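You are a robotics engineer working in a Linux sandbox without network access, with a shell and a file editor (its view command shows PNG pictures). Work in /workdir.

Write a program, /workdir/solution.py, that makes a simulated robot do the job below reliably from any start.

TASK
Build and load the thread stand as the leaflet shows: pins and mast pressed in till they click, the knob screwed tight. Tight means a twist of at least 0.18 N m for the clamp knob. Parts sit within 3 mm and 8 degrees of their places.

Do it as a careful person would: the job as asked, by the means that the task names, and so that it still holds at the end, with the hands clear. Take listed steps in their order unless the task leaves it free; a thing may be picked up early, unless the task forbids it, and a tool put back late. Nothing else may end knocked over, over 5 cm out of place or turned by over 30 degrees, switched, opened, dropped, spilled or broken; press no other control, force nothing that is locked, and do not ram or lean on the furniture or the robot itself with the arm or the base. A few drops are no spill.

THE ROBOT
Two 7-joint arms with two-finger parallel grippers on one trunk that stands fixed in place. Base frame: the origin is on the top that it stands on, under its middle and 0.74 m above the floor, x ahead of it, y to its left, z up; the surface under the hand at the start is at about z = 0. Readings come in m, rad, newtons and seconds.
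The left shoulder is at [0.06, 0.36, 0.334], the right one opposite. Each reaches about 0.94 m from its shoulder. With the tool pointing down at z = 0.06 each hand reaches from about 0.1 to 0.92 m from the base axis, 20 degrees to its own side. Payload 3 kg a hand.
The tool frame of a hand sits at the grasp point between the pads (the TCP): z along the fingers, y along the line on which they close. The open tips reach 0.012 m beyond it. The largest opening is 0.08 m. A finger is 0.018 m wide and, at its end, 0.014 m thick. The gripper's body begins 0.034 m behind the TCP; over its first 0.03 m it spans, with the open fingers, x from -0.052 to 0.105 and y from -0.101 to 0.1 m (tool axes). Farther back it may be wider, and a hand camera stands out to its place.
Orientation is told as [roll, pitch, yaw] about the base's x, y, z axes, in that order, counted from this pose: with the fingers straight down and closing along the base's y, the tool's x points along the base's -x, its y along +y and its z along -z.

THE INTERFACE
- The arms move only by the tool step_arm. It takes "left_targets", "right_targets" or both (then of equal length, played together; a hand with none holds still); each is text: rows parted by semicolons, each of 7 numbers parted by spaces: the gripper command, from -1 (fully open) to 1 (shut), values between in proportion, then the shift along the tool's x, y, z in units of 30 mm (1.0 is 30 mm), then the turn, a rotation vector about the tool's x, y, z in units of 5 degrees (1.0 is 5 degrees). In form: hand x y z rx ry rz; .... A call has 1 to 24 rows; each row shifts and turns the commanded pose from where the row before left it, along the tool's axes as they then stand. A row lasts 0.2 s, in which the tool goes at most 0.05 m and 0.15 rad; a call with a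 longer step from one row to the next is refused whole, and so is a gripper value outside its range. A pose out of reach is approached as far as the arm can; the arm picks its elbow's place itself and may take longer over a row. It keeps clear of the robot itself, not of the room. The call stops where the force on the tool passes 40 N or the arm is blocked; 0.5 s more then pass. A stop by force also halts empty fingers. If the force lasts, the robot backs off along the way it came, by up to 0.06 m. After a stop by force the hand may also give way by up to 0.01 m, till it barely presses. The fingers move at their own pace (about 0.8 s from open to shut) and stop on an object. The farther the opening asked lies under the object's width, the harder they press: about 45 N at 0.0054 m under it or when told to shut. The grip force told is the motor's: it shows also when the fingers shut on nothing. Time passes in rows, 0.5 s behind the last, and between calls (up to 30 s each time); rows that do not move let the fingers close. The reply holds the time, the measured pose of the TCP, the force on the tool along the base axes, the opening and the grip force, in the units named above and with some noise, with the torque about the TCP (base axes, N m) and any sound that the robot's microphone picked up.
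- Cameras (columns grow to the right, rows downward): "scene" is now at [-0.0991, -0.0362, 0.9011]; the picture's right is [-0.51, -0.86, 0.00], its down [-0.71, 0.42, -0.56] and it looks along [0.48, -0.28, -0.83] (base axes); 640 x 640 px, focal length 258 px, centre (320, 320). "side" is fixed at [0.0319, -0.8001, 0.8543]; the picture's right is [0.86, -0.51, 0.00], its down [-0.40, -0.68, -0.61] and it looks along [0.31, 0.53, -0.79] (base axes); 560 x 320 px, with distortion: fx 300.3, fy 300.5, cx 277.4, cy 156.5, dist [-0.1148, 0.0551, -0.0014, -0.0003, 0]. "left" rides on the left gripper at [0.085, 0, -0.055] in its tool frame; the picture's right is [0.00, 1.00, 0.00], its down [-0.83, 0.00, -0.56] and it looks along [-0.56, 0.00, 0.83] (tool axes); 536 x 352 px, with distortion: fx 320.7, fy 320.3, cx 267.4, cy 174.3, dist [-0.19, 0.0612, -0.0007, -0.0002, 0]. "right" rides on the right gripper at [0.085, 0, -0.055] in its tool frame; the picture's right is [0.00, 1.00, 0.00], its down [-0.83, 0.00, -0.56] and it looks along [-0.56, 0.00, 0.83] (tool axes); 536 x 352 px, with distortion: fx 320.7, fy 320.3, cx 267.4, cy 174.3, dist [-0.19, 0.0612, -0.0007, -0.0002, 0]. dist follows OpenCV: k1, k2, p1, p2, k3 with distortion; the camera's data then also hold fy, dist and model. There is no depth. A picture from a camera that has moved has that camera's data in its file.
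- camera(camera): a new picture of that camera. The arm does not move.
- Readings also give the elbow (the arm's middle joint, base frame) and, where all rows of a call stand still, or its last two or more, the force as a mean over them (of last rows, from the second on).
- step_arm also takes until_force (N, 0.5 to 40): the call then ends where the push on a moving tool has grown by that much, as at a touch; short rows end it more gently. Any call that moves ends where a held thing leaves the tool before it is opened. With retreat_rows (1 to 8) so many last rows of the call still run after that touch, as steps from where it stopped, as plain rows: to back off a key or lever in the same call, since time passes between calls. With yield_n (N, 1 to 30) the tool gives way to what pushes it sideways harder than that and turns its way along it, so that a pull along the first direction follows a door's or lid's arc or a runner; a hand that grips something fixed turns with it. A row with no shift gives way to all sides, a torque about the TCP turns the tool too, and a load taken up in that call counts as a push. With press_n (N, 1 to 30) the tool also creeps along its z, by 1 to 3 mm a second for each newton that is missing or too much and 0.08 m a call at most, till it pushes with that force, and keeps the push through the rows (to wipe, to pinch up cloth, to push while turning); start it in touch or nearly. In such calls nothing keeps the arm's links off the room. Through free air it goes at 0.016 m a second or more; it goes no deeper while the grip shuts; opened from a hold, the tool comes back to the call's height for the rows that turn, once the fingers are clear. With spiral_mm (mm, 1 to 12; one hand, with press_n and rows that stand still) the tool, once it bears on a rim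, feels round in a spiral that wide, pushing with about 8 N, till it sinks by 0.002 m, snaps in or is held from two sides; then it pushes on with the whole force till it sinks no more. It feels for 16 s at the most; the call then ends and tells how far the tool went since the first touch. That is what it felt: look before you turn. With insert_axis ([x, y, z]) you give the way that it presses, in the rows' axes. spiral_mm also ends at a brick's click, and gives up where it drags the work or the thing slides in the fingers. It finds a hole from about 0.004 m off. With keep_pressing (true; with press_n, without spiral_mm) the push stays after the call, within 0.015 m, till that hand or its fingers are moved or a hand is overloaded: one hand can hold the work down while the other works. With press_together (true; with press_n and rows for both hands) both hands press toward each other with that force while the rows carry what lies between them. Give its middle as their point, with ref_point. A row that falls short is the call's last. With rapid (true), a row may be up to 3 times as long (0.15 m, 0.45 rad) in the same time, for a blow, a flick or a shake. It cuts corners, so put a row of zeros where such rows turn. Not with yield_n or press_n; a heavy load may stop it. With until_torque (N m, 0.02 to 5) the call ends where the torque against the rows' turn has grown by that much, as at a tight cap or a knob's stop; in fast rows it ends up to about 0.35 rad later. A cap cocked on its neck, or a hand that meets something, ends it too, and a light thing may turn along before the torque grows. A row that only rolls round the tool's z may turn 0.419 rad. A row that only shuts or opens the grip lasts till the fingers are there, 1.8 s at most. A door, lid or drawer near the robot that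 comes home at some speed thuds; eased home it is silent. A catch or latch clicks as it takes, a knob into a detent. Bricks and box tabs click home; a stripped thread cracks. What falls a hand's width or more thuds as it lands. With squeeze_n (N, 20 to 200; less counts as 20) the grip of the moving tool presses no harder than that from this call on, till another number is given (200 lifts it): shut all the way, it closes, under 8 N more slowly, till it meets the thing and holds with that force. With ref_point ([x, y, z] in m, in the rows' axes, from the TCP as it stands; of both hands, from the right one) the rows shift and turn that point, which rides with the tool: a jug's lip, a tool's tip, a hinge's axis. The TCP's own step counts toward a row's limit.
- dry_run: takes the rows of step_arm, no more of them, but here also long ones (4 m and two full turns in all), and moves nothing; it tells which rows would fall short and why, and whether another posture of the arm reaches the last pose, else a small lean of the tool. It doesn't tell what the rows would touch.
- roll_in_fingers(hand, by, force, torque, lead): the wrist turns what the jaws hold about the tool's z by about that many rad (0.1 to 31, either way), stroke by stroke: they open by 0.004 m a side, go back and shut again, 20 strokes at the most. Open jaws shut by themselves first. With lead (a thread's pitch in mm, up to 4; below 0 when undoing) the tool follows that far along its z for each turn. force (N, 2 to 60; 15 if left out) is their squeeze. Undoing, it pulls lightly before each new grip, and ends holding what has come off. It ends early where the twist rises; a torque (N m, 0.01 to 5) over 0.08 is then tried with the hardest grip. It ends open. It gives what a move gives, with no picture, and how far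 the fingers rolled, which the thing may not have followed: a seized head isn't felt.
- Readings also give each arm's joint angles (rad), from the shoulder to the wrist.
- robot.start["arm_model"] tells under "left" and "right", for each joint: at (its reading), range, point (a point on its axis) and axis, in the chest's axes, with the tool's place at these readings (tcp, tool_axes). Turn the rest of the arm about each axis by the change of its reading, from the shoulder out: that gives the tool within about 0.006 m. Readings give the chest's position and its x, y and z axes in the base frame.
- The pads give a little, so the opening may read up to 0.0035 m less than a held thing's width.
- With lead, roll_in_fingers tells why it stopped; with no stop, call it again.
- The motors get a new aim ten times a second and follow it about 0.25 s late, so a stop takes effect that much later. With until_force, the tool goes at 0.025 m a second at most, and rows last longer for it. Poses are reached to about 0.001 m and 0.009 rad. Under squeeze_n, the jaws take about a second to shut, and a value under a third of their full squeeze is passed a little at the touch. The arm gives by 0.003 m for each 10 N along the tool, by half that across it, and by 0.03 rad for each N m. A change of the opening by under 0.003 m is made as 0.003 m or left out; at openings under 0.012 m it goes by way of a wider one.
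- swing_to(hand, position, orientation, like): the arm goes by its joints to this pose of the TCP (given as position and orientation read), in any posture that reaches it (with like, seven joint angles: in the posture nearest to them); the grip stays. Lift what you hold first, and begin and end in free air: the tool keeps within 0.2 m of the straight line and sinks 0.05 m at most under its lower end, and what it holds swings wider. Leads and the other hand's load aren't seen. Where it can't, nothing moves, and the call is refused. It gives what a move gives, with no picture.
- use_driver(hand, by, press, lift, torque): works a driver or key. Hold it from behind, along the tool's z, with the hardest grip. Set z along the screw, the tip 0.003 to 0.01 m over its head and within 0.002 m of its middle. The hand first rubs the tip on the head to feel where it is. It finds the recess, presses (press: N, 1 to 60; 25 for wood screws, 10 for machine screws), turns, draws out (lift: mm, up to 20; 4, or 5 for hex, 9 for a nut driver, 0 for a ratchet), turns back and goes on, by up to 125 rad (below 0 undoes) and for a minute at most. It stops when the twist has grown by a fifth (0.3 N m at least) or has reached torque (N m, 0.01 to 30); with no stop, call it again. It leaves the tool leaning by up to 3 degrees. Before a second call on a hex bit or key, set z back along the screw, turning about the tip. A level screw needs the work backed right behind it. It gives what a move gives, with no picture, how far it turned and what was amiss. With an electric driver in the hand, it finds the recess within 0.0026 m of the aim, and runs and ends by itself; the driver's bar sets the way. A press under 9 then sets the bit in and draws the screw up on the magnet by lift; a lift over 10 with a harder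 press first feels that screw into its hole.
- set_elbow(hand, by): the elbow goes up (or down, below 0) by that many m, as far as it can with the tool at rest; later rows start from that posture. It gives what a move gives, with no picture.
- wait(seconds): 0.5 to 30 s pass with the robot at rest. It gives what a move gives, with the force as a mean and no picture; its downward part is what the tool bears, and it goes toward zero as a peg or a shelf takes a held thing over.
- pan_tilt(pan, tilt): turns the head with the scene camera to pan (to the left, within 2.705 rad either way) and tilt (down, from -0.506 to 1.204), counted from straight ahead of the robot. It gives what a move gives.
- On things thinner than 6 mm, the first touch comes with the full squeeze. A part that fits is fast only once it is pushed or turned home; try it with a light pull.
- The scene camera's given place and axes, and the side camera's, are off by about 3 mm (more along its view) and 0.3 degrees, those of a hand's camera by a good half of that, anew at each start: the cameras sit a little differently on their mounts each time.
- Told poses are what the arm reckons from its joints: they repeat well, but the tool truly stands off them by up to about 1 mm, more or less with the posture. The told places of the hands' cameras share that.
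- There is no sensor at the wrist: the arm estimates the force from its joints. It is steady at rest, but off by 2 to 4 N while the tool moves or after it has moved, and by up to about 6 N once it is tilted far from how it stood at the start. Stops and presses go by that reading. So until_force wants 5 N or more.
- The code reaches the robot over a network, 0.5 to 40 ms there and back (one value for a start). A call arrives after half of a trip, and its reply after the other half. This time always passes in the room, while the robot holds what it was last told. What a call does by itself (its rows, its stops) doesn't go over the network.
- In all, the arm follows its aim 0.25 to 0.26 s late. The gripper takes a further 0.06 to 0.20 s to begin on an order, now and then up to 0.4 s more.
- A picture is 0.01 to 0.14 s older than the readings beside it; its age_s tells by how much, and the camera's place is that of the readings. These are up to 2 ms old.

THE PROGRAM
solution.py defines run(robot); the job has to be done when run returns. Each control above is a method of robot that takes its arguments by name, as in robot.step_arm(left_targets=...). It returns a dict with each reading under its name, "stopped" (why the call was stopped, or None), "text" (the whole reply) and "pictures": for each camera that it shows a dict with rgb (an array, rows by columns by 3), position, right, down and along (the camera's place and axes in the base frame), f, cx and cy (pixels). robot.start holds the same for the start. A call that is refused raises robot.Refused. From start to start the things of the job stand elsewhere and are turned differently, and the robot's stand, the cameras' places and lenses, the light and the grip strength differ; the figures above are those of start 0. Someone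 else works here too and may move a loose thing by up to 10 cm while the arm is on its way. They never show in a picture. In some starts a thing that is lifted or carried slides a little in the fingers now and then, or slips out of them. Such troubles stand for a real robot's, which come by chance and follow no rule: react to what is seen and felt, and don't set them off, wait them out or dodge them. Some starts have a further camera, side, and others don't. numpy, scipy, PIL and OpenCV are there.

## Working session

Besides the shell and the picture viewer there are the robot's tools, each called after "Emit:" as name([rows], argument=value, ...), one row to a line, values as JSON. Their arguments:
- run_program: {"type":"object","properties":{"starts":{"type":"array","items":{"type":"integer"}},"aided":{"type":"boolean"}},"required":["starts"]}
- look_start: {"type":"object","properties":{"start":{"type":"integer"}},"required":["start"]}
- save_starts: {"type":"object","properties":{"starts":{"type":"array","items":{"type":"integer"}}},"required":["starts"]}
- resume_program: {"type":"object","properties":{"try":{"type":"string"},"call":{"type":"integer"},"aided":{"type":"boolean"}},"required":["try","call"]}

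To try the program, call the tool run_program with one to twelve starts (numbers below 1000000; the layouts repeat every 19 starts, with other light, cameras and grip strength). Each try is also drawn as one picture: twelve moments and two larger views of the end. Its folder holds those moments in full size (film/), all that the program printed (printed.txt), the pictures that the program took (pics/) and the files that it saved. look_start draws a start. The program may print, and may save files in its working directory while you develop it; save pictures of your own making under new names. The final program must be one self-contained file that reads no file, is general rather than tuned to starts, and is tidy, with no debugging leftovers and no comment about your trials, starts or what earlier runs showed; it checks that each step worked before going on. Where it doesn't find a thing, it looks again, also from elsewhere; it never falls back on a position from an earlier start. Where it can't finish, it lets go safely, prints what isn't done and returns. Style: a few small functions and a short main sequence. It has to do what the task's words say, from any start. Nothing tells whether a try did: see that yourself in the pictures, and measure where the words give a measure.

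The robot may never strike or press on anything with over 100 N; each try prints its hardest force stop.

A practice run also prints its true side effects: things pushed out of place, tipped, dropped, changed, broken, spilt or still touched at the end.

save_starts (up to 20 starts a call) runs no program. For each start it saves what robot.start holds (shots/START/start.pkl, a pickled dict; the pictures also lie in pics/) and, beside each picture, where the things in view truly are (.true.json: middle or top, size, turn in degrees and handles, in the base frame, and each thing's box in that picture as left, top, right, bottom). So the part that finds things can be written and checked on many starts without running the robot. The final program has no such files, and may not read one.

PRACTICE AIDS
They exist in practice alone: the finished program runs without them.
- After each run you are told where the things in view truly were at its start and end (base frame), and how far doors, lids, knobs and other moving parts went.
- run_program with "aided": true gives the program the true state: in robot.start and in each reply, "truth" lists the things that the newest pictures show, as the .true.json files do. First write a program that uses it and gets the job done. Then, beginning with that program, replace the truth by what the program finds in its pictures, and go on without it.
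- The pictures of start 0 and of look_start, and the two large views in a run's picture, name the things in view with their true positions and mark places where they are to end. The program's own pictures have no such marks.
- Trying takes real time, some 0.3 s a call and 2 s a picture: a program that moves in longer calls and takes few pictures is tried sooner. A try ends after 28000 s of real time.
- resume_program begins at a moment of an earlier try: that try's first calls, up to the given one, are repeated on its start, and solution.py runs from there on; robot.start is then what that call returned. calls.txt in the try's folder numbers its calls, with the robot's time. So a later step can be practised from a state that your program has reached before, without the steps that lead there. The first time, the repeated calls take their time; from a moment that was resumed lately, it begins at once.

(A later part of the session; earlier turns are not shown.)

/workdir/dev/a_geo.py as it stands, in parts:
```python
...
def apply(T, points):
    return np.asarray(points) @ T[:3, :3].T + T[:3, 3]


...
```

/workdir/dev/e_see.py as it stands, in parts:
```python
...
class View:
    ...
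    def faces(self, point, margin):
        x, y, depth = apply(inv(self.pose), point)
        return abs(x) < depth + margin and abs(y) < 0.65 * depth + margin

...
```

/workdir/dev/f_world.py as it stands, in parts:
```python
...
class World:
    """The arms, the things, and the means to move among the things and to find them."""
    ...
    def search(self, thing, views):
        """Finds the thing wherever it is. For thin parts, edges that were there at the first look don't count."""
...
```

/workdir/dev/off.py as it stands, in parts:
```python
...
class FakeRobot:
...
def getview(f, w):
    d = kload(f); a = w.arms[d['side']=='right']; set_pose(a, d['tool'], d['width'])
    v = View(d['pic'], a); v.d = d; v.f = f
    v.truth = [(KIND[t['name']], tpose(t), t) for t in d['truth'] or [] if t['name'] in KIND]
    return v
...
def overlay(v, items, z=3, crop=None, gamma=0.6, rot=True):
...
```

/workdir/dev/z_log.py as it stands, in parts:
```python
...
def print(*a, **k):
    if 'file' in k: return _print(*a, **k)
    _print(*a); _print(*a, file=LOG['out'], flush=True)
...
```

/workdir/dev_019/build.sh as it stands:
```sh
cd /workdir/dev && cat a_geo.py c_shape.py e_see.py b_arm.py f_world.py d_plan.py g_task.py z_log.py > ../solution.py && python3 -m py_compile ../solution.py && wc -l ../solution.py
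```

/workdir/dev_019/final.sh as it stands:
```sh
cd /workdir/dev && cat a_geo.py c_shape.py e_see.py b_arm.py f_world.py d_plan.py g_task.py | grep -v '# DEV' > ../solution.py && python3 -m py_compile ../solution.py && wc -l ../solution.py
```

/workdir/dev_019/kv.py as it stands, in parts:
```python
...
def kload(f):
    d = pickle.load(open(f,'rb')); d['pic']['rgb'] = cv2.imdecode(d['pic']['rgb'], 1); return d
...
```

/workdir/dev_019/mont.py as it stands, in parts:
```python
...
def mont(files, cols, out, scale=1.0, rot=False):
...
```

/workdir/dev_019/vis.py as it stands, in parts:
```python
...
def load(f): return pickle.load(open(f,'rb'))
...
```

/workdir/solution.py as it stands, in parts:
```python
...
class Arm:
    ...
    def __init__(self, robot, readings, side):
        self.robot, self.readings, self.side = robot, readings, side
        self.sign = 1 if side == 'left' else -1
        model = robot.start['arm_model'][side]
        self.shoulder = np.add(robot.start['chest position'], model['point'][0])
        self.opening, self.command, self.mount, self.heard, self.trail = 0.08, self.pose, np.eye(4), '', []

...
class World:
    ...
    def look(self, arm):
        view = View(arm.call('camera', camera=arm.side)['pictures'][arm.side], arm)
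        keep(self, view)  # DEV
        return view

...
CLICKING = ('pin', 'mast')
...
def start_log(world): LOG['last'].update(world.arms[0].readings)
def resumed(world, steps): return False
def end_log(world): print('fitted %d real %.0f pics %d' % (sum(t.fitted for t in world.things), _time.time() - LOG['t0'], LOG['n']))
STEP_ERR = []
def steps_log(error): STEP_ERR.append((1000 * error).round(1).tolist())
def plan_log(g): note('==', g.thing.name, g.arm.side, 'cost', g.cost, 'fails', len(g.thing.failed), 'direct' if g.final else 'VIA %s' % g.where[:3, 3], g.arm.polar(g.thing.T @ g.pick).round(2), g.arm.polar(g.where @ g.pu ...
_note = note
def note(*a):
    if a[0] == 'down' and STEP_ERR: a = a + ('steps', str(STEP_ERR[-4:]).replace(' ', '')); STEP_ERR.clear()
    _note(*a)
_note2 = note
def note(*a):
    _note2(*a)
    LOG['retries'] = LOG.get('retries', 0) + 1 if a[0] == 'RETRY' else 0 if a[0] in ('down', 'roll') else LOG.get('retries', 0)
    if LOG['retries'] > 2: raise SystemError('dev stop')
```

```bash
cd /workdir; cat dev/f_world.py dev/d_plan.py
```

```text
# ---------------------------------------------------------------- keeping track of the things

NAMES = ['base', 'leaflet', 'rack', 'tray',
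         'red cone', 'blue cone', 'cream cone', 'holder', 'holder', 'holder', 'guide', 'mast', 'knob', 'pin', 'pin', 'pin']
Finding = namedtuple('Finding', 'least pitch yaws slack', defaults=[(0, 0, 0, 0)])
LOOSE = (0.01, 0.15, 0.15, 0.1)
FINDING = {  # least share of edges that counts as seen; pitch and yaws of the search; slack in height, tilts and yaw
    'base': Finding(0.3, 0.006, range(0, 360, 4), (0, 0, 0, 0.1)), 'rack': Finding(0.28, 0.006, range(0, 360, 4), (0, 0, 0, 0.1)),
    'tray': Finding(0.38, 0.006, range(0, 180, 4), (0, 0, 0, 0.1)),
    'leaflet': Finding(0.4, 0.006, range(-45, 46, 3), (0, 0, 0, 0.1)),
    'guide': Finding(0.55, 0.005, range(0, 360, 4), LOOSE),
    'mast': Finding(0.26, 0.003, range(0, 180, 20), (0, 0.015, 0.015, 0.01)),
    'pin': Finding(0.24, 0.002, (0,), (0, 0.01, 0.01, 0)), 'knob': Finding(0.3, 0.003, (0,)),
    'cone': Finding(0.3, 0.003, (0,)), 'holder': Finding(0.25, 0.003, (0,))}
MOUNT_SLACK = np.array([0.001, 0.001, 0.002, 0.003, 0.003, 0.003])
AREA = (0.1, 0.7, -0.8, 0.55)  # the table before the robot, and points from which the cameras see all of it
LOOKOUTS = [(0.37, 0.33), (0.29, 0.16), (0.39, -0.01), (0.29, -0.15), (0.39, -0.3), (0.33, -0.49)]
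MARGIN = 0.018  # room kept round an arm on its way


def grid(x0, x1, y0, y1, pitch):
    xy = np.mgrid[x0:x1 + 1e-6:pitch, y0:y1 + 1e-6:pitch].reshape(2, -1).T
    return np.c_[xy, np.zeros(len(xy))]


class Thing:
    """T is its pose, or None while unknown. It is `fast` once clicked in or screwed tight, `fitted` once its step is done."""

    def __init__(self, name):
        self.name, self.kind = name, name.split()[-1]
        self.shape = SHAPES[self.kind]
        self.T, self.fitted, self.fast, self.lost_at = None, False, False, None
        self.hints, self.not_at, self.failed = [], [], []

    @property
    def balls(self):
        return moved(self.T, BALLS[self.kind])


class World:
    """The arms, the things, and the means to move among the things and to find them."""

    def __init__(self, robot):
        readings = dict(robot.start)
        self.arms = [Arm(robot, readings, side) for side in ('left', 'right')]
        self.things = [Thing(name) for name in NAMES]
        self.base, self.first_views, self.surveys = self.things[0], [], 0

    def known(self, but=None, kind=None):
        return [t for t in self.things if t is not but and t.T is not None and kind in (None, t.kind)]

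    def balls(self, arm, but=None):
        """All that the arm has to keep clear of: the things, both arms' columns, the other's upper arm and the head's pole."""
        robot = [beads([*a.shoulder[:2], 0.03], a.shoulder, (0.085, 0.065), 0.03) for a in self.arms]
        robot += [beads(a.shoulder, a.shoulder + [-0.05, 0, 0.32], (0.105, 0.07), 0.04) for a in self.arms if a is not arm]
        return np.vstack([t.balls for t in self.known(but)] + robot + [beads((-0.03, 0, 0), (-0.03, 0, 0.8), 0.03, 0.04)])

    def ground(self, places, but=None):
        """The places, each brought to the height of the tray, the base or the table under it."""
        z = np.zeros(len(places))
        for kind, (*half, top) in PLATES.items():
            for thing in self.known(but, kind):
                z[(np.abs(apply(inv(thing.T), places)[:, :2]) < half).all(1)] = top
        return np.c_[places[:, :2], z]

    def route(self, arm, before, after, opening, held=None, load=None, margin=MARGIN):
        """Joins two lists of corners by a free way, so that the whole passes the dry run; None if there is none."""
        ways = arm.ways((before or [arm.command])[-1], after[0], self.balls(arm, held), opening, load, margin)
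        return next(filter(arm.reaches, (before + way + after for way in islice(ways, 6))), None)

    def travel(self, arm, T, held=None, load=None):
        """Moves the arm to T by a free way; where only a narrow one is left, it goes slowly."""
        for share in (1, 1, 1, 0.6, 0.6, 0.3):
            corners = self.route(arm, [], [T], max(arm.opening, arm.width), held, load, share * MARGIN)
            if corners:
                note('narrow', share) if share < 1 else 0  # DEV
                arm.trail = [arm.command, *arm.sweep([arm.command] + corners, 0.06 * share)]
                return arm.move(arm.trail[1:], 0.045 * share)
        raise Retry('the %s arm finds no free way' % arm.side)

    def park(self, but=None):
        """Takes the arms out to their sides; one that is hemmed in first backs out the way it came."""
        for arm in self.arms:
            rest = arm.from_polar([arm.sign * 1.3, 0.48, 0.36, arm.sign * np.pi / 4, 0, 0])
            while arm is not but and not close(arm.pose, rest, 0.03):
                try:
                    self.travel(arm, rest)
                    break
                except Retry:
                    if not arm.back_up():
                        raise

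    def go(self, arm, T, held=None, load=None):
        self.park(but=arm)
        self.travel(arm, T, held, load)

    def look(self, arm):
        view = View(arm.call('camera', camera=arm.side)['pictures'][arm.side], arm)
        keep(self, view)  # DEV
        return view

    def look_from(self, stops):
        """Pictures from those of the (arm, pose) pairs that can be reached."""
        views = []
        for arm, T in stops:
            with suppress(Retry):
                arm.opening = 0.08
                self.go(arm, T)
                views.append(self.look(arm))
        note('views', len(views))  # DEV
        return views

    def lookout(self, point, height):
        """The arm and pose that bring a camera most easily straight above the point."""
        stops = [(arm, pose(np.r_[point[:2], height] - aim(yaw, 0.6) @ CAMERA_AT, aim(yaw, 0.6)))
                 for arm in self.arms for yaw in (0, -0.8, 0.8)]
        return min(stops, key=lambda s: s[0].strain(s[1]) + gap(s[1], pose(R=aim(0, 0.6)))[1] / 3
                   + 0.5 * (s[0].sign * (point[1] + 0.1) < 0))

    def match(self, thing, views, T, rise=0.0, reach=0.012):
        """The pose at T or within reach of it that fits the views best, and how sure it is. `rise` is slack in height."""
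        finding, big = FINDING[thing.kind], lies(T) or thing.shape.radius > 0.08 and thing.kind != 'mast'
        others, pivot = [(t.shape, t.T) for t in self.known(thing)], thing.shape.middle * lies(T)

        def settle(start, shift, reaches):
            slack = np.r_[shift, shift, np.multiply(LOOSE if lies(T) else finding.slack, not thing.fast) + [rise, 0, 0, 0]]
            end, share, _ = fit(thing.shape, views, start, slack, others, reaches, pose(apply(start, pivot)))
            colour = colour_match(thing, views, end[:3, :3], end[None, :3, 3])[0] if thing.kind in PARTS else 1
            return end, share * min(1, 2 * colour) * (end[2, :3] @ start[2, :3] > 0.97)

        places = T[:3, 3] + grid(-reach, reach, -reach, reach, 0.001)
        shifted = pose(places[edge_match(thing.shape, views, T[:3, :3], places, big).argmax()], T[:3, :3])
        there = settle(T, 0.001, (4, 3, 2, 1.5, 1, 1))
        near = settle(shifted, 0.003, (5, 4, 3, 3, 2, 2, 1.5, 1, 1) if big else (2, 1.5, 1.5, 1, 1))
        return near if near[1] > 1.1 * there[1] else there

    def accept(self, thing, matches, strictness=1.0):
        """Takes the surest of the matches as the thing's pose, if it is sure enough."""
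        T, sureness = max(matches, key=lambda m: m[1], default=(None, 0))
        report(self, thing, T, sureness, matches)  # DEV
        if sureness < strictness * FINDING[thing.kind].least:
            return False
        if thing is self.base:
            for part in self.things:
                part.T = T @ inv(thing.T) @ part.T if part.fitted else part.T
        thing.T, thing.lost_at, thing.hints = T, None, []
        return True

    def refit(self, thing, views, **options):
        return self.accept(thing, [self.match(thing, views, thing.T, **options)], 0.8)

    def usual_places(self, thing):
        """Where the thing was seen last, was taken from or meant to go, and the holders that are made for it."""
        places = [T for T in (thing.T, *thing.hints) if T is not None]
        for rack in self.known(kind='rack'):
            places += {'pin': [rack.T @ pose([*at, 0.004]) for at in SLEEVES],
                       'mast': [rack.T @ pose([*SOCKET, 0.004], spin(np.pi / 2))]}.get(thing.kind, [])
        return places

    def vacant(self, thing, T):
        """Whether no like thing stands at T, and the fingers have not come up empty there."""
        spots = [t.T for t in self.known(thing, thing.kind)] + thing.not_at
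        return all(gap(T, spot)[0] > 0.012 for spot in spots)

    def roomy(self, thing, T):
        return all(apart(moved(T, BALLS[thing.kind]), t.balls) > -0.005 for t in self.known(thing) if t.kind in PARTS)

    def confirm(self, thing, views):
        places = [T for T in self.usual_places(thing) if self.vacant(thing, T)]
        return self.accept(thing, [self.match(thing, views, T, reach=0.005) for T in places])

    def open_places(self, thing):
        """Where the thing may rest: not on the leaflet, and on a tray or the base only if it is a part."""
        places = self.ground(grid(*AREA, FINDING[thing.kind].pitch), thing)
        for leaflet in self.known(thing, 'leaflet'):
            places = places[(np.abs(apply(inv(leaflet.T), places)[:, :2] - [0.11, 0]) > [0.11, 0.21]).any(1)]
        return places + 0.004 * UP * (thing.kind == 'guide') if thing.kind in PARTS else places[places[:, 2] == 0]

    def guesses(self, thing, views):
        """Rough poses of the thing. The rack is sought by its tray; a part that got lost may have toppled."""
        places, turns = self.open_places(thing), [spin(np.radians(yaw)) for yaw in FINDING[thing.kind].yaws]
        found = candidates(Thing('tray') if thing.kind == 'rack' else thing, views, turns, places, 12)
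        if thing.kind in TOPPLED and thing.lost_at is not None:
            near = places[np.linalg.norm(places[:, :2] - thing.lost_at, axis=1) < 0.4]
            turns = [spin(np.radians(yaw)) @ TOPPLED[thing.kind] for yaw in range(0, 360, 8)]
            found += candidates(thing, views, turns, near, 12)
        return [T for T in found if self.vacant(thing, T)]

    def search(self, thing, views):
        """Finds the thing wherever it is. For thin parts, edges that were there at the first look don't count."""
        matches = [self.match(thing, views, T, reach=0.003) for T in self.guesses(thing, views)]
        if thing.kind == 'leaflet':  # its foot fixes all but where it stands along that line
            matches = [self.match(thing, views, T @ pose([0, y, 0]), reach=0.003)
                       for T, _ in sorted(matches, key=lambda m: m[1])[-1:] for y in np.arange(-0.15, 0.15, 0.006)]
        if thing.kind in CLICKING:
            matches = [(T, sure - max(0, edge_match(thing.shape, self.first_views, T[:3, :3], T[None, :3, 3], False)[0]))
                       for T, sure in matches]
        return self.accept(thing, [(T, sure) for T, sure in matches
                                   if self.vacant(thing, T) and (thing.kind not in PARTS or self.roomy(thing, T))])

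    def locate(self, thing, views):
        return self.confirm(thing, views) or self.search(thing, views)

    def calibrate(self, views):
        """Learns how each camera sits on its hand by looking at the base from four sides."""
        for arm in self.arms[::-1]:
            bearing, radius, height = arm.polar(pose(self.base.T[:3, 3] + 0.28 * UP, DOWN))[:3]
            own = [view for view in views if view.arm is arm] + self.look_from(
                (arm, arm.from_polar([bearing, np.clip(radius, 0.36, 0.62), height, twist * arm.sign, 0, 0]))
                for twist in (-2.1, -0.7, 0.7, 2.1))
            fits = [fit(self.base.shape, own, self.base.T @ pose(R=spin(yaw)), [0.01, 0.01, 0, 0, 0, 0.1],
                        reaches=(6, 6, 4, 3, 2, 1.5, 1, 1), mount_slack=MOUNT_SLACK) for yaw in (0, np.pi)]
            T, share, mount = max(fits, key=lambda f: f[1])
            note('mount', arm.side, [round(f[1], 2) for f in fits], mount[:3, 3])  # DEV
            if share < FINDING['base'].least:
                raise Retry('the %s camera could not be calibrated on the base' % arm.side)
            self.base.T, arm.mount = T, arm.mount @ mount

    def survey(self):
        """Looks over the work area, each time from other points, and closely where a part got lost; finds what is loose."""
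        aside = [spin(2.4 * self.surveys + a)[:2, 0] for a in (0, 2.1, 4.2)]
        stops = [self.lookout(t.lost_at + 0.05 * way, 0.36) for t in self.things if t.lost_at is not None for way in aside]
        stops += [self.lookout(point + 0.03 * aside[0] * (self.surveys > 0), 0.43) for point in LOOKOUTS]
        self.surveys += 1
        views = self.look_from(stops)
        if not self.locate(self.base, views):
            raise Retry('the base is not in sight')
        if not self.first_views:
            self.calibrate(views)
            self.refit(self.base, views)
        for thing in self.things[1:]:
            if thing.kind not in PARTS:
                self.locate(thing, views)
        self.find_parts(views)
        self.first_views = self.first_views or views

    def find_parts(self, views):
        """A part that doesn't show is still kept clear of where it was, unless it got lost."""
        missing = {t: t.T for t in self.things if t.kind in PARTS and not t.fitted and not self.confirm(t, views)}
        for thing in missing:
            thing.T = None
        for thing in missing:
            self.search(thing, views)
        for thing, last in missing.items():
            if thing.T is None and thing.lost_at is None:
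                thing.T = last


# ---------------------------------------------------------------- choosing grasps

Part = namedtuple('Part', 'grasp width opening squeeze entry inside release seat')
PARTS = {  # heights: of the grasp on the part; of its foot where it meets the stand, is surely in, is let go, and ends
    'pin': Part(0.076, 0.010, 0.032, 200, 0.024, 0.020, 0.012, 0.012),
    'holder': Part(0.022, 0.029, 0.046, 200, 0.104, 0.086, 0.056, 0.024),
    'cone': Part(0.074, 0.044, 0.072, 20, 0.104, 0.052, 0.029, 0.029),
    'mast': Part(0.192, 0.013, 0.040, 200, 0.038, 0.033, 0.012, 0.012),
    'guide': Part(0.0, 0.022, 0.040, 200, 0.234, 0.218, 0.212, 0.212),
    'knob': Part(0.016, 0.029, 0.050, 200, 0.234, 0.2312, 0.230, 0.224)}
CLICKING = ('pin', 'mast')
ROUND = np.arange(24) * np.pi / 12
ABOVE, LIFT, HOVER = 0.06, 0.05, 0.035  # heights: of the hand over a grasp, of the first lift, of a part over its place
DETOUR = 3  # the cost of setting a part down on the way to grasp it anew
Grasp = namedtuple('Grasp', 'cost arm thing family pick put where final')


@lru_cache
def grasp_families(kind):
    """(cost, fit for the stand, tool poses in the part's frame); the poses of one family hold the part alike."""
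    at = PARTS[kind].grasp * UP
    if kind == 'guide':
        return [(abs(lean - 0.4) + 15 * abs(x - 0.022) + 150 * high, abs(x) < 0.045,
                 [pose([x * np.cos(yaw), 0, high + 0.012 * np.cos(lean) + 0.009 * abs(np.sin(lean))], aim(yaw, lean))])
                for yaw in (0, np.pi) for lean in (-0.4, 0, 0.3, 0.55, 0.8) for x in (-0.06, -0.022, 0.022, 0.04, 0.06)
                for high in (0.0015, 0.005)]
    if kind == 'mast':
        return [(abs(lean) + side / 3, True, [pose(at, aim(side + yaw, lean)) for yaw in (0, np.pi)])
                for side in (np.pi / 2, 0) for lean in (0, 0.3, -0.3, 0.6)]
    usual = [(abs(lean) + 0.3 * (lean < 0), kind != 'knob' or lean == 0,
              [pose(at + 0.003 * UP * (kind == 'knob' and lean != 0), aim(yaw, lean)) for yaw in ROUND])
             for lean in (0, 0.2, 0.4, 0.6, 0.75, -0.2, -0.4, -0.6)]
    steep = [(1, False, [pose(at + spin(yaw) @ [-0.011 * (kind == 'pin'), 0, 0], aim(yaw, lean)) for yaw in ROUND])
             for lean in (-0.75, -0.85, -0.95)]  # to stand a toppled part up; a pin lies so flat that only the tips take it
    return usual + steep * (kind in TOPPLED)


def stance_cost(arm, T, rise, opening, balls):
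    """The cost of coming straight down to T from `rise` above; infinite if the arm can't or would touch something."""
    strain = max(arm.strain(T), arm.strain(raised(T, rise)))
    room = min(arm.clearance(raised(T, z), opening, balls) for z in (0, 0.02, 0.045, rise)) if strain < 1 else 0
    return strain ** 2 + max(0, 0.016 - room) * 120 + 0.03 * abs(arm.polar(T)[3]) if room > 0.001 else np.inf


def stances(world, thing, T, on_stand=False):
    """For each arm and family of grasps, the costs of its poses when the thing is at T."""
    part, costs = PARTS[thing.kind], {}
    rise = max(ABOVE, on_stand * (part.entry - part.release + HOVER))
    for arm in world.arms:
        balls = world.balls(arm, thing)
        balls = balls[(np.linalg.norm(balls[:, :2] - T[:2, 3], axis=1) > 0.008) | (balls[:, 2] < 0.02)]
        if on_stand and thing.kind == 'knob':
            balls = balls[np.abs(balls[:, 2] - T[2, 3]) > 0.03]
        for i, (_, fits, family) in enumerate(grasp_families(thing.kind)):
            if fits or not on_stand:
                costs[arm, i] = np.array([stance_cost(arm, T @ G, rise, part.opening, balls) for G in family])
    return costs


def grasps(thing, picks, puts, where, final):
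    """The grasps that serve at both ends of a move."""
    options = []
    for (arm, i), costs in puts.items():
        cost, _, family = grasp_families(thing.kind)[i]
        options += [Grasp(cost + picks[arm, i][a] + costs[b], arm, thing, i, family[a], family[b], where, final)
                    for a in np.argsort(picks[arm, i])[:6] for b in np.argsort(costs)[:6]]
    return [g for g in options if np.isfinite(g.cost)]


def burden(grasp):
    """The cost of a grasp, raised by its likeness to those that have failed with this thing."""
    return grasp.cost + sum(0.1 + 0.15 * (failed.family == grasp.family) + 0.2 * (failed.pick is grasp.pick)
                            + 0.2 * (failed.put is grasp.put) for failed in grasp.thing.failed if failed.arm is grasp.arm)


def free_spots(world, thing):
    """A few level places between the trays' outer edges where the thing can be set down, the roomiest first."""
    ys = [plate.T[1, 3] for plate in world.known() if plate.kind in PLATES]
    balls, spots = world.balls(None, thing), []
    for place in world.ground(grid(0.24, 0.4, min(ys) - 0.06, max(ys) + 0.06, 0.02)):
        for yaw in np.arange(8) * np.pi / 4 if thing.kind in ('guide', 'mast') else (0,):
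            T = pose(place, spin(yaw))
            room = apart(moved(T, BALLS[thing.kind]), balls)
            if room > 0.012 and place[2] < 0.01:
                spots.append((min(room, 0.06) - 0.1 * abs(place[1]), T))
    best = []
    for _, T in sorted(spots, key=lambda s: -s[0]):
        if len(best) < 8 and all(gap(T, other)[0] > 0.07 or gap(T, other)[1] > 0.5 for other in best):
            best.append(T)
    return best


def detours(world, thing, picks, puts, target):
    """Moves to free spots from which the thing can go on to the target, with both legs counted in their cost."""
    for spot in free_spots(world, thing):
        there = stances(world, thing, spot)
        onward = min(map(burden, grasps(thing, there, puts, target, True)), default=np.inf)
        for grasp in grasps(thing, picks, there, spot, False) if np.isfinite(onward) else ():
            yield grasp._replace(cost=DETOUR + grasp.cost + onward)


def choose(world, things, target):
    """The easiest feasible move of one of these like things to the target, or to a free spot on the way there."""
    puts = stances(world, things[0], target, True)
    picks = [stances(world, thing, thing.T) for thing in things]
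    options, widened = [g for thing, at in zip(things, picks) for g in grasps(thing, at, puts, target, True)], False
    for _ in range(30):
        if not widened and min(map(burden, options), default=np.inf) > DETOUR:
            options, widened = options + list(detours(world, things[0], picks[0], puts, target)), True
        options.sort(key=burden)
        if options and feasible(world, options[0]):
            plan_log(options[0])  # DEV
            return options[0]
        for grasp in options[:1]:
            grasp.thing.failed.append(options.pop(0))
    raise Retry('there is no way to carry it')


def hover(grasp):
    """Where the hand stops over the place; a guide is held aside there, so that the camera sees the mast past it."""
    part = PARTS[grasp.thing.kind]
    T = raised(grasp.where @ grasp.put, HOVER + (part.entry - part.release if grasp.final else 0.02))
    if grasp.final and grasp.thing.kind == 'guide':
        T[:2, 3] = grasp.where[:2, 3] - 0.03 * unit(T[:2, 0]) - 0.035 * grasp.where[:2, 1]
    return T


def feasible(world, grasp):
    """Whether there are free ways to the thing and on with it, all within the arm's reach."""
    arm, thing = grasp.arm, grasp.thing
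    part, pick, put = PARTS[thing.kind], thing.T @ grasp.pick, grasp.where @ grasp.put
    world.park(but=arm)
    there = world.route(arm, [], [raised(pick, ABOVE), pick, raised(pick, LIFT)], part.opening)
    return there and world.route(arm, there, [hover(grasp), put, raised(put, ABOVE)], part.width,
                                 thing, moved(inv(grasp.pick), BALLS[thing.kind]))
```

```bash
cd /workdir; ls runs | tail -30; tail -50 runs/020_start1011/log.txt | cut -c1-200; cat dev/t_sur3.py dev/kv.py
```

```text
017_start154
017_start156
017_start158
017_start162
017_start163
017_start164
017_start167
017_start168
017_start170
018_start162
019_start1006
019_start1007
019_start1008
019_start1009
019_start1010
019_start1011
019_start1012
019_start1013
019_start1014
019_start1015
020_start1007
020_start1010
020_start1011
020_start1012
020_start1013
020_start1014
021_start1010
022_start1012
023_start1009
024_start1006
[ 388] dry left left hand would fall short: row 12, 13, 14, 15 (row 12: the arm would meet the other arm; short by 0.026 m and 0.035 rad; another posture of the arm r
[ 388] dry left left hand would fall short: row 14, 15, 16, 17 (row 14: the arm would meet the other arm; short by 0.022 m and 0.0 rad; another posture of the arm rea
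[ 388] dry left left hand would fall short: row 8 (row 8: the arm would meet the other arm; short by 0.046 m and 0.209 rad; another posture of the arm reaches the las
[ 388] dry left left hand would fall short: row 21 (row 21: the arm would meet the other arm; short by 0.04 m and 0.0 rad; another posture of the arm reaches the last
red cone: the left arm finds no free way
[ 403] RETRY
[ 437] views 9
[ 437]   see k042 base 0.67  [0.3267, -0.2687, 0.0] yaw -12.0 tilt 0.0 err [-0.3, -0.7, -0.0]
[ 437]   see k042 leaflet 0.70  [0.5009, -0.2363, 0.0] yaw -0.1 tilt 0.0 err [2.4, -1.4, 0.0]
[ 437]   see k042 tray 0.58  [0.3261, 0.0302, 0.0] yaw 179.9 tilt 0.0 err [1.1, 0.2, 0.0]
[ 437]   see k042 tray 0.57  [0.3397, -0.5021, 0.0] yaw 3.1 tilt 0.0 err [0.7, 0.9, -7.0]
[ 437]   see k042 rack 0.54 ['0.10'] [0.3388, -0.5035, 0.0] yaw 3.1 tilt 0.0 err [-0.2, -0.5, -0.0]
[ 437]   see k042 red cone 0.61 ['0.03'] [0.3251, 0.0741, 0.004] yaw 0.0 tilt 0.0 err [0.1, -0.9, 0.0]
[ 437]   see k042 blue cone 0.58  [0.2354, 0.0738, 0.004] yaw 0.0 tilt 0.0 err [0.4, -0.2, 0.0]
[ 437]   see k042 cream cone 0.57  [0.4152, 0.0736, 0.004] yaw 0.0 tilt 0.0 err [0.2, -0.4, 0.0]
[ 437]   see k042 guide 0.72  [0.2057, -0.5317, 0.0118] yaw -15.5 tilt 2.1 err [-0.4, -0.4, 0.6]
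[ 437]   see k042 mast 0.49  [0.4308, -0.4533, 0.004] yaw 93.4 tilt 0.2 err [-1.3, -0.0, -0.0]
[ 437]   see k042 knob 0.54  [0.4455, -0.5427, 0.004] yaw 0.0 tilt 0.0 err [-0.5, -0.7, 0.0]
[ 447] dry left left hand would fall short: row 20, 22 (row 20: the arm would meet the robot's body; short by 0.072 m and 0.052 rad; another posture of the arm reache
[ 447] dry left left hand would fall short: row 18, 22 (row 18: the arm would meet the other arm; short by 0.059 m and 0.035 rad; another posture of the arm reaches t
[ 447] dry left left hand would fall short: row 17, 19 (row 17: the arm would meet the robot's body; short by 0.065 m and 0.105 rad; another posture of the arm reache
[ 447] dry left left hand would fall short: row 18 (row 18: the arm would meet the robot's body; short by 0.044 m and 0.052 rad; another posture of the arm reaches th
[ 447] dry left left hand would fall short: row 18, 19, 20, 21 (row 18: the arm would meet the robot's body; short by 0.069 m and 0.07 rad; another posture of the arm
[ 447] dry left left hand would fall short: row 18, 20 (row 18: the arm would meet the robot's body; short by 0.022 m and 0.017 rad; another posture of the arm reache
[ 447] dry left left hand would fall short: row 20, 21, 22, 23, 24 (row 20: the arm would meet the robot's body; short by 0.021 m and 0.035 rad; another posture of th
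[ 447] dry left left hand would fall short: row 17 (row 17: the arm would meet the robot's body; short by 0.048 m and 0.087 rad; another posture of the arm reaches th
[ 447] dry left left hand would fall short: row 20 (row 20: the arm would meet the robot's body; short by 0.04 m and 0.052 rad; another posture of the arm reaches the
[ 447] dry left left hand would fall short: row 18, 19, 20, 21, 22 (row 18: the arm would meet the robot's body; short by 0.021 m and 0.052 rad; another posture of th
[ 447] dry left left hand would fall short: row 20, 21, 22, 23 (row 20: the arm would meet the robot's body; short by 0.07 m and 0.0 rad; another posture of the arm r
[ 447] dry left left hand would fall short: row 18, 19, 20, 21 (row 18: the arm would meet the robot's body; short by 0.059 m and 0.052 rad; another posture of the ar
[ 447] == red cone right cost 1.6205 fails 9 direct [0.95, 0.58, 0.08, -1.22, 0.0, 0.4] [0.49, 0.28, 0.1, -0.7, 0.0, 0.4]
[ 458]   see k043 red cone 0.75  [0.3242, 0.0735, 0.004] yaw 0.0 tilt 0.0 err [-0.8, -1.5, 0.0]
[ 468] step_arm ['heard: thud', 'stopped in row 6 (right hand): the held thing left the tool; the commanded pose is now the measured one']
red cone: it slipped out of the fingers
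[ 471] RETRY
[ 516] views 9
[ 516]   see k052 base 0.68  [0.3268, -0.2687, 0.0] yaw -12.0 tilt 0.0 err [-0.2, -0.7, -0.0]
[ 516]   see k052 leaflet 0.60  [0.5006, -0.2367, 0.0] yaw -0.1 tilt 0.0 err [2.1, -1.8, 0.0]
[ 516]   see k052 tray 0.52  [0.3262, 0.0311, 0.0] yaw 180.0 tilt 0.0 err [1.2, 1.1, -0.0]
[ 516]   see k052 tray 0.53  [0.3394, -0.5032, 0.0] yaw 2.9 tilt 0.0 err [0.4, -0.2, -7.0]
[ 516]   see k052 rack 0.52 ['0.14'] [0.3386, -0.5034, 0.0] yaw 3.0 tilt 0.0 err [-0.4, -0.4, -0.0]
[ 516]   see k052 red cone 0.03 NO ['0.02'] [0.2411, -0.2648, 0.029] yaw -12.0 tilt 0.0 err [-60.9, -417.8, 47.0]
[ 516]   see k052 blue cone 0.60  [0.2355, 0.0737, 0.004] yaw 0.0 tilt 0.0 err [0.5, -0.3, 0.0]
[ 516]   see k052 cream cone 0.60  [0.4153, 0.0736, 0.004] yaw 0.0 tilt 0.0 err [0.3, -0.4, 0.0]
[ 516]   see k052 guide 0.76  [0.206, -0.5311, 0.0124] yaw -15.3 tilt 1.7 err [-0.1, 0.1, 0.5]
[ 516]   see k052 mast 0.48  [0.4309, -0.453, 0.004] yaw 93.4 tilt 0.1 err [-1.3, 0.2, -0.0]
[ 516]   see k052 knob 0.56  [0.4459, -0.5428, 0.004] yaw 0.0 tilt 0.0 err [-0.1, -0.8, 0.0]
[ 516]   see k052 red cone 0.13 NO ['0.12'] [0.305, 0.1424, 0.0] yaw 0.0 tilt 0.0 err [3.0, -10.6, 18.0]
red cone: the red cone is not in sight
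[ 516] RETRY
"""first survey offline on many runs; errors against the true layouts"""
exec(open('/workdir/dev/off.py').read())
LAY=pickle.load(open('/workdir/dev/layouts.pkl','rb'))
def survey3(run):
    global report
    w = World(FakeRobot()); m=run_pics(run); it=iter([m[c] for c in sorted(m)]); out={}
    lay=LAY[int(run.split('start')[1])%19]
    w.look=lambda arm: picview(next(it),w); w.go=lambda *a: None
    def report(world, thing, T, sure, matches):
        rest = sorted((m[1] for m in matches if gap(m[0], T)[0] > 0.015 or gap(m[0], T)[1] > 0.5 and thing.kind in('rack','base','guide')), reverse=True)[:1] if T is not None else []
        out[thing]=(sure,rest[0] if rest else 0)
    t0=time.time(); w.survey(); s=[]; worst=(0,''); low=(9,'')
    for t in w.things:
        if t.T is None: s.append('%s MISSING %.2f'%(t.name,out.get(t,(0,))[0])); continue
        e=min(gap(t.T,T)[0] for k,T in lay if k==t.name)*1e3
        if t.kind in PARTS: worst=max(worst,(round(e,1),t.name)); low=min(low,(round(out[t][0]/FINDING[t.kind].least,2),t.name))
        else: s.append('%s %.2f/%.2f %.0fmm'%(t.name[:4],*out[t],e))
    print(run[5:], '%.0fs'%(time.time()-t0), ' | '.join(s), 'worst %.1f %s low %.2f %s'%(*worst,*low), flush=True)
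for run in sys.argv[1:]: survey3(run)
import sys, pickle, cv2, numpy as np, glob
sys.path.insert(0,'/workdir/dev')
from mont import mont
def kload(f):
    d = pickle.load(open(f,'rb')); d['pic']['rgb'] = cv2.imdecode(d['pic']['rgb'], 1); return d
if __name__=='__main__':
    out, cols, scale = sys.argv[1], int(sys.argv[2]), float(sys.argv[3])
    ims=[]
    for f in sys.argv[4:]:
        im = kload(f)['pic']['rgb'][:,:,::-1].copy()
        im = cv2.rotate(im, cv2.ROTATE_180)
        cv2.putText(im, f.split('/')[-2][-8:]+' '+f.split('/')[-1][:-4], (3,12), 0, 0.4, (0,0,255), 1)
        ims.append(im)
    mont(ims, cols, out, scale)
```

```bash
cd /workdir; cat v/sur3.txt | tail -22; ps aux | grep t_sur3 | head -2 | cut -c1-120
cat > dev/t_lie2.py <<'EOF'
"""lying cone detection offline"""
exec(open('/workdir/dev/off.py').read())
run='/workdir/runs/020_start1011'
w=World(FakeRobot()); d=kload(run+'/k052.pkl'); items=list(d['things'])
for t in w.things:
    c=[i for i,it in enumerate(items) if it[0]==t.name]
    if t.name=='tray': c=[i for i in c if items[i][1][1,3]>-.2]
    _,t.T,t.fitted=items.pop(c[0])
vs=[getview(run+'/k%03d.pkl'%k,w) for k in range(44,53)]
for v in vs: v.arm.mount=v.d['mount']
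red=[t for t in w.things if t.name=='red cone'][0]
print([ (t['centre'],t.get('size'),t['yaw']) for v in vs for t in v.d['truth'] or [] if 'red' in t['name']][:1])
red.T=None; red.lost_at=np.array([.32,.07])
def report(world, thing, T, sure, matches):
    for T,s in sorted(matches,key=lambda m:-m[1])[:6]: print(round(s,2),apply(T,thing.shape.middle).round(4),T[:3,2].round(2))
t0=time.time(); print(w.search(red,vs),time.time()-t0)
mont([overlay(v,[(red.shape,red.T,(0,255,0))],z=2,crop=(360,300)) for v in vs if v.faces(red.T[:3,3],0)][:6],3,'/workdir/v/lie.png',1)
EOF
export OMP_NUM_THREADS=1 OPENBLAS_NUM_THREADS=1; python dev/t_lie2.py
```

```text
019_start1013 100s base 0.66/0.00 0mm | leaf 0.62/0.51 4mm | rack 0.38/0.17 1mm | tray 0.55/0.34 3mm worst 1.7 mast low 1.25 guide
019_start1014 85s base 0.72/0.00 1mm | leaf 0.64/0.60 6mm | rack 0.49/0.17 1mm | tray 0.57/0.35 1mm worst 1.9 guide low 1.31 guide
019_start1015 97s base 0.65/0.00 1mm | leaf 0.61/0.59 4mm | rack 0.48/0.18 1mm | tray 0.51/0.35 2mm worst 1.7 guide low 1.15 guide
017_start153 106s base 0.70/0.00 1mm | leaf 0.71/0.54 4mm | rack 0.48/0.16 1mm | tray 0.56/0.36 2mm worst 1.1 guide low 1.21 guide
017_start154 105s base 0.67/0.00 1mm | leaf 0.73/0.62 4mm | rack 0.47/0.26 1mm | tray 0.55/0.35 3mm worst 3.7 guide low 1.20 guide
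017_start156 88s base 0.71/0.00 2mm | leaf 0.65/0.52 4mm | rack 0.48/0.16 1mm | tray 0.55/0.28 2mm worst 2.6 guide low 1.32 guide
017_start158 104s base 0.64/0.00 1mm | leaf 0.72/0.59 3mm | rack 0.38/0.16 1mm | tray 0.53/0.33 1mm worst 1.1 pin low 1.19 guide
017_start162 96s base 0.66/0.00 1mm | leaf 0.73/0.61 2mm | rack 0.40/0.19 1mm | tray 0.53/0.34 1mm worst 1.0 holder low 1.22 guide
017_start163 94s base 0.69/0.00 0mm | leaf 0.68/0.64 5mm | rack 0.43/0.17 1mm | tray 0.54/0.36 3mm worst 1.7 mast low 1.22 guide
017_start164 92s base 0.72/0.00 0mm | leaf 0.73/0.67 4mm | rack 0.41/0.18 0mm | tray 0.58/0.33 0mm worst 1.1 holder low 1.26 guide
017_start167 87s base 0.69/0.00 0mm | leaf 0.66/0.62 5mm | rack 0.45/0.16 1mm | tray 0.54/0.38 1mm worst 1.4 red cone low 1.35 guide
017_start168 104s base 0.71/0.00 1mm | leaf 0.74/0.57 3mm | rack 0.45/0.13 1mm | tray 0.56/0.35 2mm worst 1.0 pin low 1.28 guide
017_start170 98s base 0.71/0.00 0mm | leaf 0.68/0.63 7mm | rack 0.42/0.17 1mm | tray 0.57/0.33 2mm worst 1.2 blue cone low 1.32 guide
016_start133 105s base 0.73/0.00 2mm | leaf 0.72/0.57 3mm | rack 0.51/0.20 1mm | tray 0.57/0.30 2mm worst 3.4 guide low 1.21 guide
016_start136 116s base 0.71/0.00 1mm | leaf 0.60/0.52 2mm | rack 0.51/0.19 1mm | tray 0.52/0.36 0mm worst 4.1 guide low 1.20 guide
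016_start138 88s base 0.70/0.00 0mm | leaf 0.74/0.63 3mm | rack 0.48/0.19 0mm | tray 0.50/0.35 1mm worst 6.3 guide low 1.17 guide
016_start140 86s base 0.67/0.00 1mm | leaf 0.62/0.56 8mm | rack 0.48/0.16 1mm | tray 0.54/0.30 2mm worst 1.2 mast low 1.24 guide
016_start141 106s base 0.70/0.00 1mm | leaf 0.67/0.65 4mm | rack 0.54/0.19 1mm | tray 0.56/0.36 1mm worst 2.0 red cone low 1.25 guide
016_start142 89s base 0.65/0.00 1mm | leaf 0.71/0.64 4mm | rack 0.44/0.18 2mm | tray 0.54/0.25 1mm worst 3.6 guide low 1.24 guide
016_start146 93s base 0.69/0.00 0mm | leaf 0.73/0.57 3mm | rack 0.56/0.22 1mm | tray 0.59/0.35 1mm worst 1.0 mast low 1.35 guide
016_start147 79s base 0.67/0.00 1mm | leaf 0.59/0.54 5mm | rack 0.51/0.18 2mm | tray 0.53/0.29 2mm worst 2.1 guide low 1.23 guide
016_start150 80s base 0.65/0.00 1mm | leaf 0.63/0.55 2mm | rack 0.53/0.16 1mm | tray 0.48/0.31 1mm worst 1.7 holder low 1.14 guide
agent     7904  0.0  0.0   4320  2604 ?        S    21:52   0:00 grep t_sur3
[([0.302, 0.153, 0.03], [0.056, 0.053, 0.096], 152.0)]
0.56 [0.3013 0.1561 0.0261] [-0.28  0.94 -0.21]
0.26 [0.3038 0.1473 0.0216] [ 0.11 -0.99  0.02]
0.2 [0.2985 0.1791 0.0295] [ 0.01 -0.99 -0.11]
0.19 [0.3155 0.1516 0.0257] [-0.09 -0.99 -0.09]
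0.18 [0.2758 0.1578 0.0222] [ 0.53  0.85 -0.07]
0.17 [0.2769 0.1829 0.0224] [ 0.99 -0.05 -0.12]
True 18.998156309127808
```

View /workdir/v/lie.png

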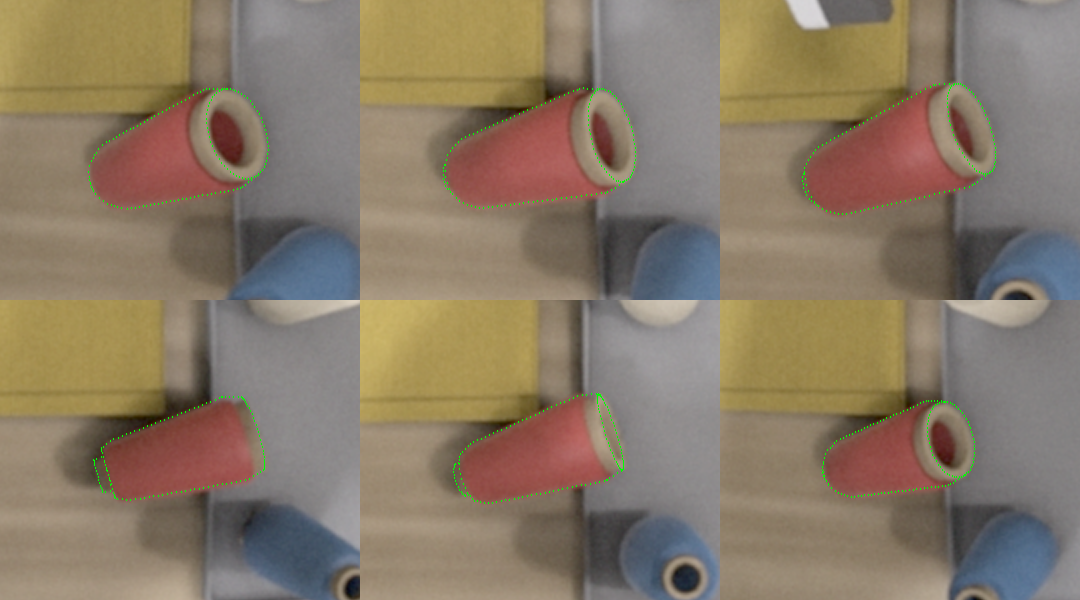

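```bash
cd /workdir; cat runs/020_start1011/calls.txt | tail -42 | cut -c1-110; grep -n "camera" runs/019_start1013/calls.txt | wc -l; cat runs/019_start1013/printed.txt | head
```

```text
382 461.8 s step_arm
383 462.7 s step_arm
384 464.2 s step_arm
385 465.7 s step_arm
386 465.7 s dry_run
387 467.6 s step_arm
388 468.9 s step_arm
389 470.6 s step_arm
390 470.7 s dry_run
391 476.1 s step_arm
392 478.8 s step_arm
393 478.9 s dry_run
394 484.2 s step_arm
395 486.9 s step_arm
396 486.9 s camera
397 486.9 s dry_run
398 488.2 s step_arm
399 488.2 s camera
400 488.3 s dry_run
401 489.6 s step_arm
402 489.6 s camera
403 489.6 s dry_run
404 492.7 s step_arm
405 492.7 s camera
406 492.8 s dry_run
407 495.3 s step_arm
408 495.3 s camera
409 495.3 s dry_run
410 497.8 s step_arm
411 497.8 s camera
412 497.9 s dry_run
413 503.9 s step_arm
414 506.0 s step_arm
415 506.1 s dry_run
416 511.6 s step_arm
417 511.6 s camera
418 511.6 s dry_run
419 513.7 s step_arm
420 513.7 s camera
421 513.7 s dry_run
422 516.2 s step_arm
423 516.2 s camera
144
cream cone: it slipped out of the fingers
cream cone: the cream cone is not in sight
cream cone: the cream cone is not in sight
cream cone: the cream cone is not in sight
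cream cone: the cream cone is not in sight
cream cone: the cream cone is not in sight
cream cone: the cream cone is not in sight
cream cone: the cream cone is not in sight
cream cone: the cream cone is not in sight
cream cone: the cream cone is not in sight
```

```bash
cd /workdir; ls runs/024_start1006 runs/018_start162 | head -40; cat dev/build.sh dev/final.sh; ls runs/018_start162/*.py 2>/dev/null; tail -30 runs/018_start162/solution.py 2>/dev/null | cut -c1-220; cat dev/t_probe.py | head -20 | cut -c1-200
```

```text
runs/018_start162:
calls.txt
film
film.png
pics
printed.txt
solution.py

runs/024_start1006:
calls.txt
film
film.png
pics
printed.txt
solution.py
cd /workdir/dev && cat a_geo.py c_shape.py e_see.py b_arm.py f_world.py d_plan.py g_task.py z_log.py > ../solution.py && python3 -m py_compile ../solution.py && wc -l ../solution.py
cd /workdir/dev && cat a_geo.py c_shape.py e_see.py b_arm.py f_world.py d_plan.py g_task.py | grep -v '# DEV' | sed 's/#F //' > ../solution.py && python3 -m py_compile ../solution.py && wc -l ../solution.py
runs/018_start162/solution.py
def run(robot):
    for i in range(18):
        r = robot.roll_in_fingers(hand='right', by=2.4, lead=1.0, torque=0.3)
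        c = robot.camera(camera='right')
        t = {x['name']: x for x in c['truth']}
        print(i, r['right_position'], r['right_orientation'], r['right_force'], r['right_gripper_width'], (r['stopped'] or '')[:30],
              [(t[n]['yaw'], t[n]['centre']) for n in ('thread guide', 'clamp knob') if n in t])
        if 'torque asked' in r['text']:
            break
exec(open('/workdir/dev/off.py').read())
from scipy.optimize import minimize
d=pickle.load(open('/workdir/runs/015_start127/probe.pkl','rb'))
w=World(FakeRobot(13)); L,R=w.arms
print(L.shoulder,R.shoulder, d[0]['q'],d[0]['elbow'],d[-1]['q'],d[-1]['elbow'])
middle,half=hand_boxes(0.08)
def hand_d(T,P):
    local=(P-T[:3,3])@T[:3,:3]
    return np.linalg.norm(np.maximum(np.abs(local[:,None]-middle)-half,0),axis=2).min(1)
def fore_d(T,P):
    f=L.forearm(T); return (cdist(P,f[:,:3])-f[:,3]).min(1)
rows=[r for r in d if r['tag'].startswith('other')]
y=np.array(['short' in r['text'] for r in rows])
F=[]
for r in rows:
    s=R.shoulder; b=r['q'][0]; ax=np.array([-np.sin(b),np.cos(b),0]); e=np.array(r['elbow'])
    e2=e-0.0825*unit(np.cross(ax,unit(e-s)))
    sets=[np.linspace([*s[:2],0.0],[*s[:2],0.1],5),np.linspace([*s[:2],0.1],s,8),np.linspace(s-0.06*ax,s+0.06*ax,5),np.linspace(s,e2,10),np.array([s]),np.linspace(s-0.06*ax-0.1*UP,s-0.06*ax,4),np.lins
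    F.append([[hand_d(r['T'],P).min(),fore_d(r['T'],P).min()] for P in sets])
F=np.array(F)
```

```bash
cd /workdir; cat > dev/inject.py <<'EOF'
"""appends a resume hook with the state of a run's pkl to solution.py:  inject.py PKL DONE [extra python]"""
import sys, pickle, glob, os, numpy as np
f, done = sys.argv[1], int(sys.argv[2]); extra = sys.argv[3] if len(sys.argv) > 3 else 'pass'
d = pickle.load(open(f, 'rb')); mounts = {}
for g in sorted(glob.glob(os.path.dirname(f) + '/k*.pkl')):
    e = pickle.load(open(g, 'rb')); mounts[e['side']] = e['mount'].tolist()
things = list(d['things']); rack = [T for n, T, _ in things if n == 'rack'][0]
things = [(n, None if T is None else T.tolist(), bool(fi)) for n, T, fi in things if n != 'tray' or np.linalg.norm((T - rack)[:3, 3]) > .05]
s = pickle.load(open('/workdir/shots/0/start.pkl', 'rb'))
plain = lambda x: {k: plain(v) for k, v in x.items()} if isinstance(x, dict) else np.asarray(x).tolist()
open('/workdir/solution.py', 'a').write('''
def resumed(world, steps):
    items = %r
    for t in world.things:
        _, T, t.fitted = items.pop([i[0] for i in items].index(t.name))
        t.T = None if T is None else np.array(T); t.fast = t.fitted and t.kind in CLICKING
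    for a in world.arms: a.mount = np.array(%r[a.side])
    del steps[:%d]
    world.first_views = [world.look(world.arms[0])]; world.surveys = 1
    named = {t.name: t for t in world.things}
    %s
    return True
_run = run
def run(robot):
    robot.start.setdefault('arm_model', %r)
    _run(robot)
''' % (things, mounts, done, extra, plain(s['arm_model'])))
EOF
sh dev/build.sh; python dev/inject.py runs/020_start1011/k043.pkl 6 "named['red cone'].lost_at = np.array([.32,.07]); world.survey()"; python -m py_compile solution.py
```

```text
1295 ../solution.py
```

Emit:
resume_program(try="020_start1011", call=389, aided=true)

```text
start 1011: the program crashed; ended at 668 s after 263 calls; force stops 0; side effects: none; picture: runs/025_start1011/film.png
truly, at the start (base frame, m): thread stand base middle [0.327, -0.268, 0.019], turned -12.0 degrees; cone holder middle [0.235, -0.014, 0.019], turned -90.0 degrees; red thread cone middle [0.325, 0.074, 0.052], turned -90.0 degrees; cone holder middle [0.325, -0.014, 0.019], turned -90.0 degrees; cream thread cone middle [0.415, 0.074, 0.052], turned -90.0 degrees; cone holder middle [0.415, -0.014, 0.019], turned -90.0 degrees; blue thread cone middle [0.235, 0.074, 0.052], turned -90.0 degrees; thread guide middle [0.198, -0.56, 0.018], turned -16.0 degrees; spool pin middle [0.242, -0.463, 0.05], turned -87.0 degrees; spool pin middle [0.302, -0.46, 0.05], turned -87.0 degrees; spool pin middle [0.362, -0.456, 0.05], turned -87.0 degrees; guide mast middle [0.431, -0.453, 0.115], turned -87.0 degrees; clamp knob middle [0.446, -0.542, 0.013], turned -87.0 degrees; thread stand leaflet middle [0.595, -0.235, 0.133], turned -90.0 degrees; pin tray middle [0.339, -0.503, 0.013], turned -87.0 degrees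; cone tray middle [0.325, 0.03, 0.006], turned -90.0 degrees
truly, at the end (base frame, m): thread stand base middle [0.327, -0.268, 0.019], turned -12.0 degrees; cone holder middle [0.406, -0.305, 0.039], turned 107.0 degrees; red thread cone middle [0.302, 0.153, 0.03], turned 152.0 degrees; cone holder middle [0.24, -0.269, 0.039], turned 108.0 degrees; cream thread cone middle [0.415, 0.074, 0.052], turned -90.0 degrees; cone holder middle [0.323, -0.288, 0.039], turned -27.0 degrees; blue thread cone middle [0.235, 0.074, 0.052], turned -90.0 degrees; thread guide middle [0.198, -0.56, 0.018], turned -16.0 degrees; spool pin middle [0.323, -0.288, 0.058], turned 20.0 degrees; spool pin middle [0.24, -0.27, 0.058], turned 33.0 degrees; spool pin middle [0.406, -0.305, 0.058], turned 95.0 degrees; guide mast middle [0.432, -0.453, 0.115], turned -87.0 degrees; clamp knob middle [0.446, -0.542, 0.013], turned -87.0 degrees; pin tray middle [0.339, -0.503, 0.013], turned -87.0 degrees; thread stand leaflet middle [0.595, -0.235, 0.133], turned -90.0 degrees; teal towel middle [0.293, -0.763, 0.02], its own corners [[0.214, -0.78, 0.003], [0.319, -0.687, 0.004], [0.429, -0.787, 0.003], [0.23, -0.862, 0.005]], 31% lying open
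red cone: there is no way to carry it
red cone: there is no way to carry it
red cone: there is no way to carry it
Traceback (most recent call last):
  File "solution.py", line 1215, in fit_part
    thing = move_part(world, name, seat)
  File "solution.py", line 1194, in move_part
    carry = Carry(world, choose(world, spare, raised(seat(), part.release - part.seat)), seat)
                         ~~~~~~^^^^^^^^^^^^^^^^^^^^^^^^^^^^^^^^^^^^^^^^^^^^^^^^^^^^^^^^
  File "solution.py", line 971, in choose
    raise Retry('there is no way to carry it')
<run_path>.Retry: there is no way to carry it

During handling of the above exception, another exception occurred:

Traceback (most recent call last):
  File "solution.py", line 1311, in run
    _run(robot)
    ~~~~^^^^^^^
  File "solution.py", line 1241, in run
    while steps and fit_part(world, *steps[0]):
                    ~~~~~~~~^^^^^^^^^^^^^^^^^^
  File "solution.py", line 1221, in fit_part
    note('RETRY')  # DEV
    ~~~~^^^^^^^^^
  File "solution.py", line 1295, in note
    if LOG['retries'] > 2: raise SystemError('dev stop')
                           ^^^^^^^^^^^^^^^^^^^^^^^^^^^^^
SystemError: dev stop
```

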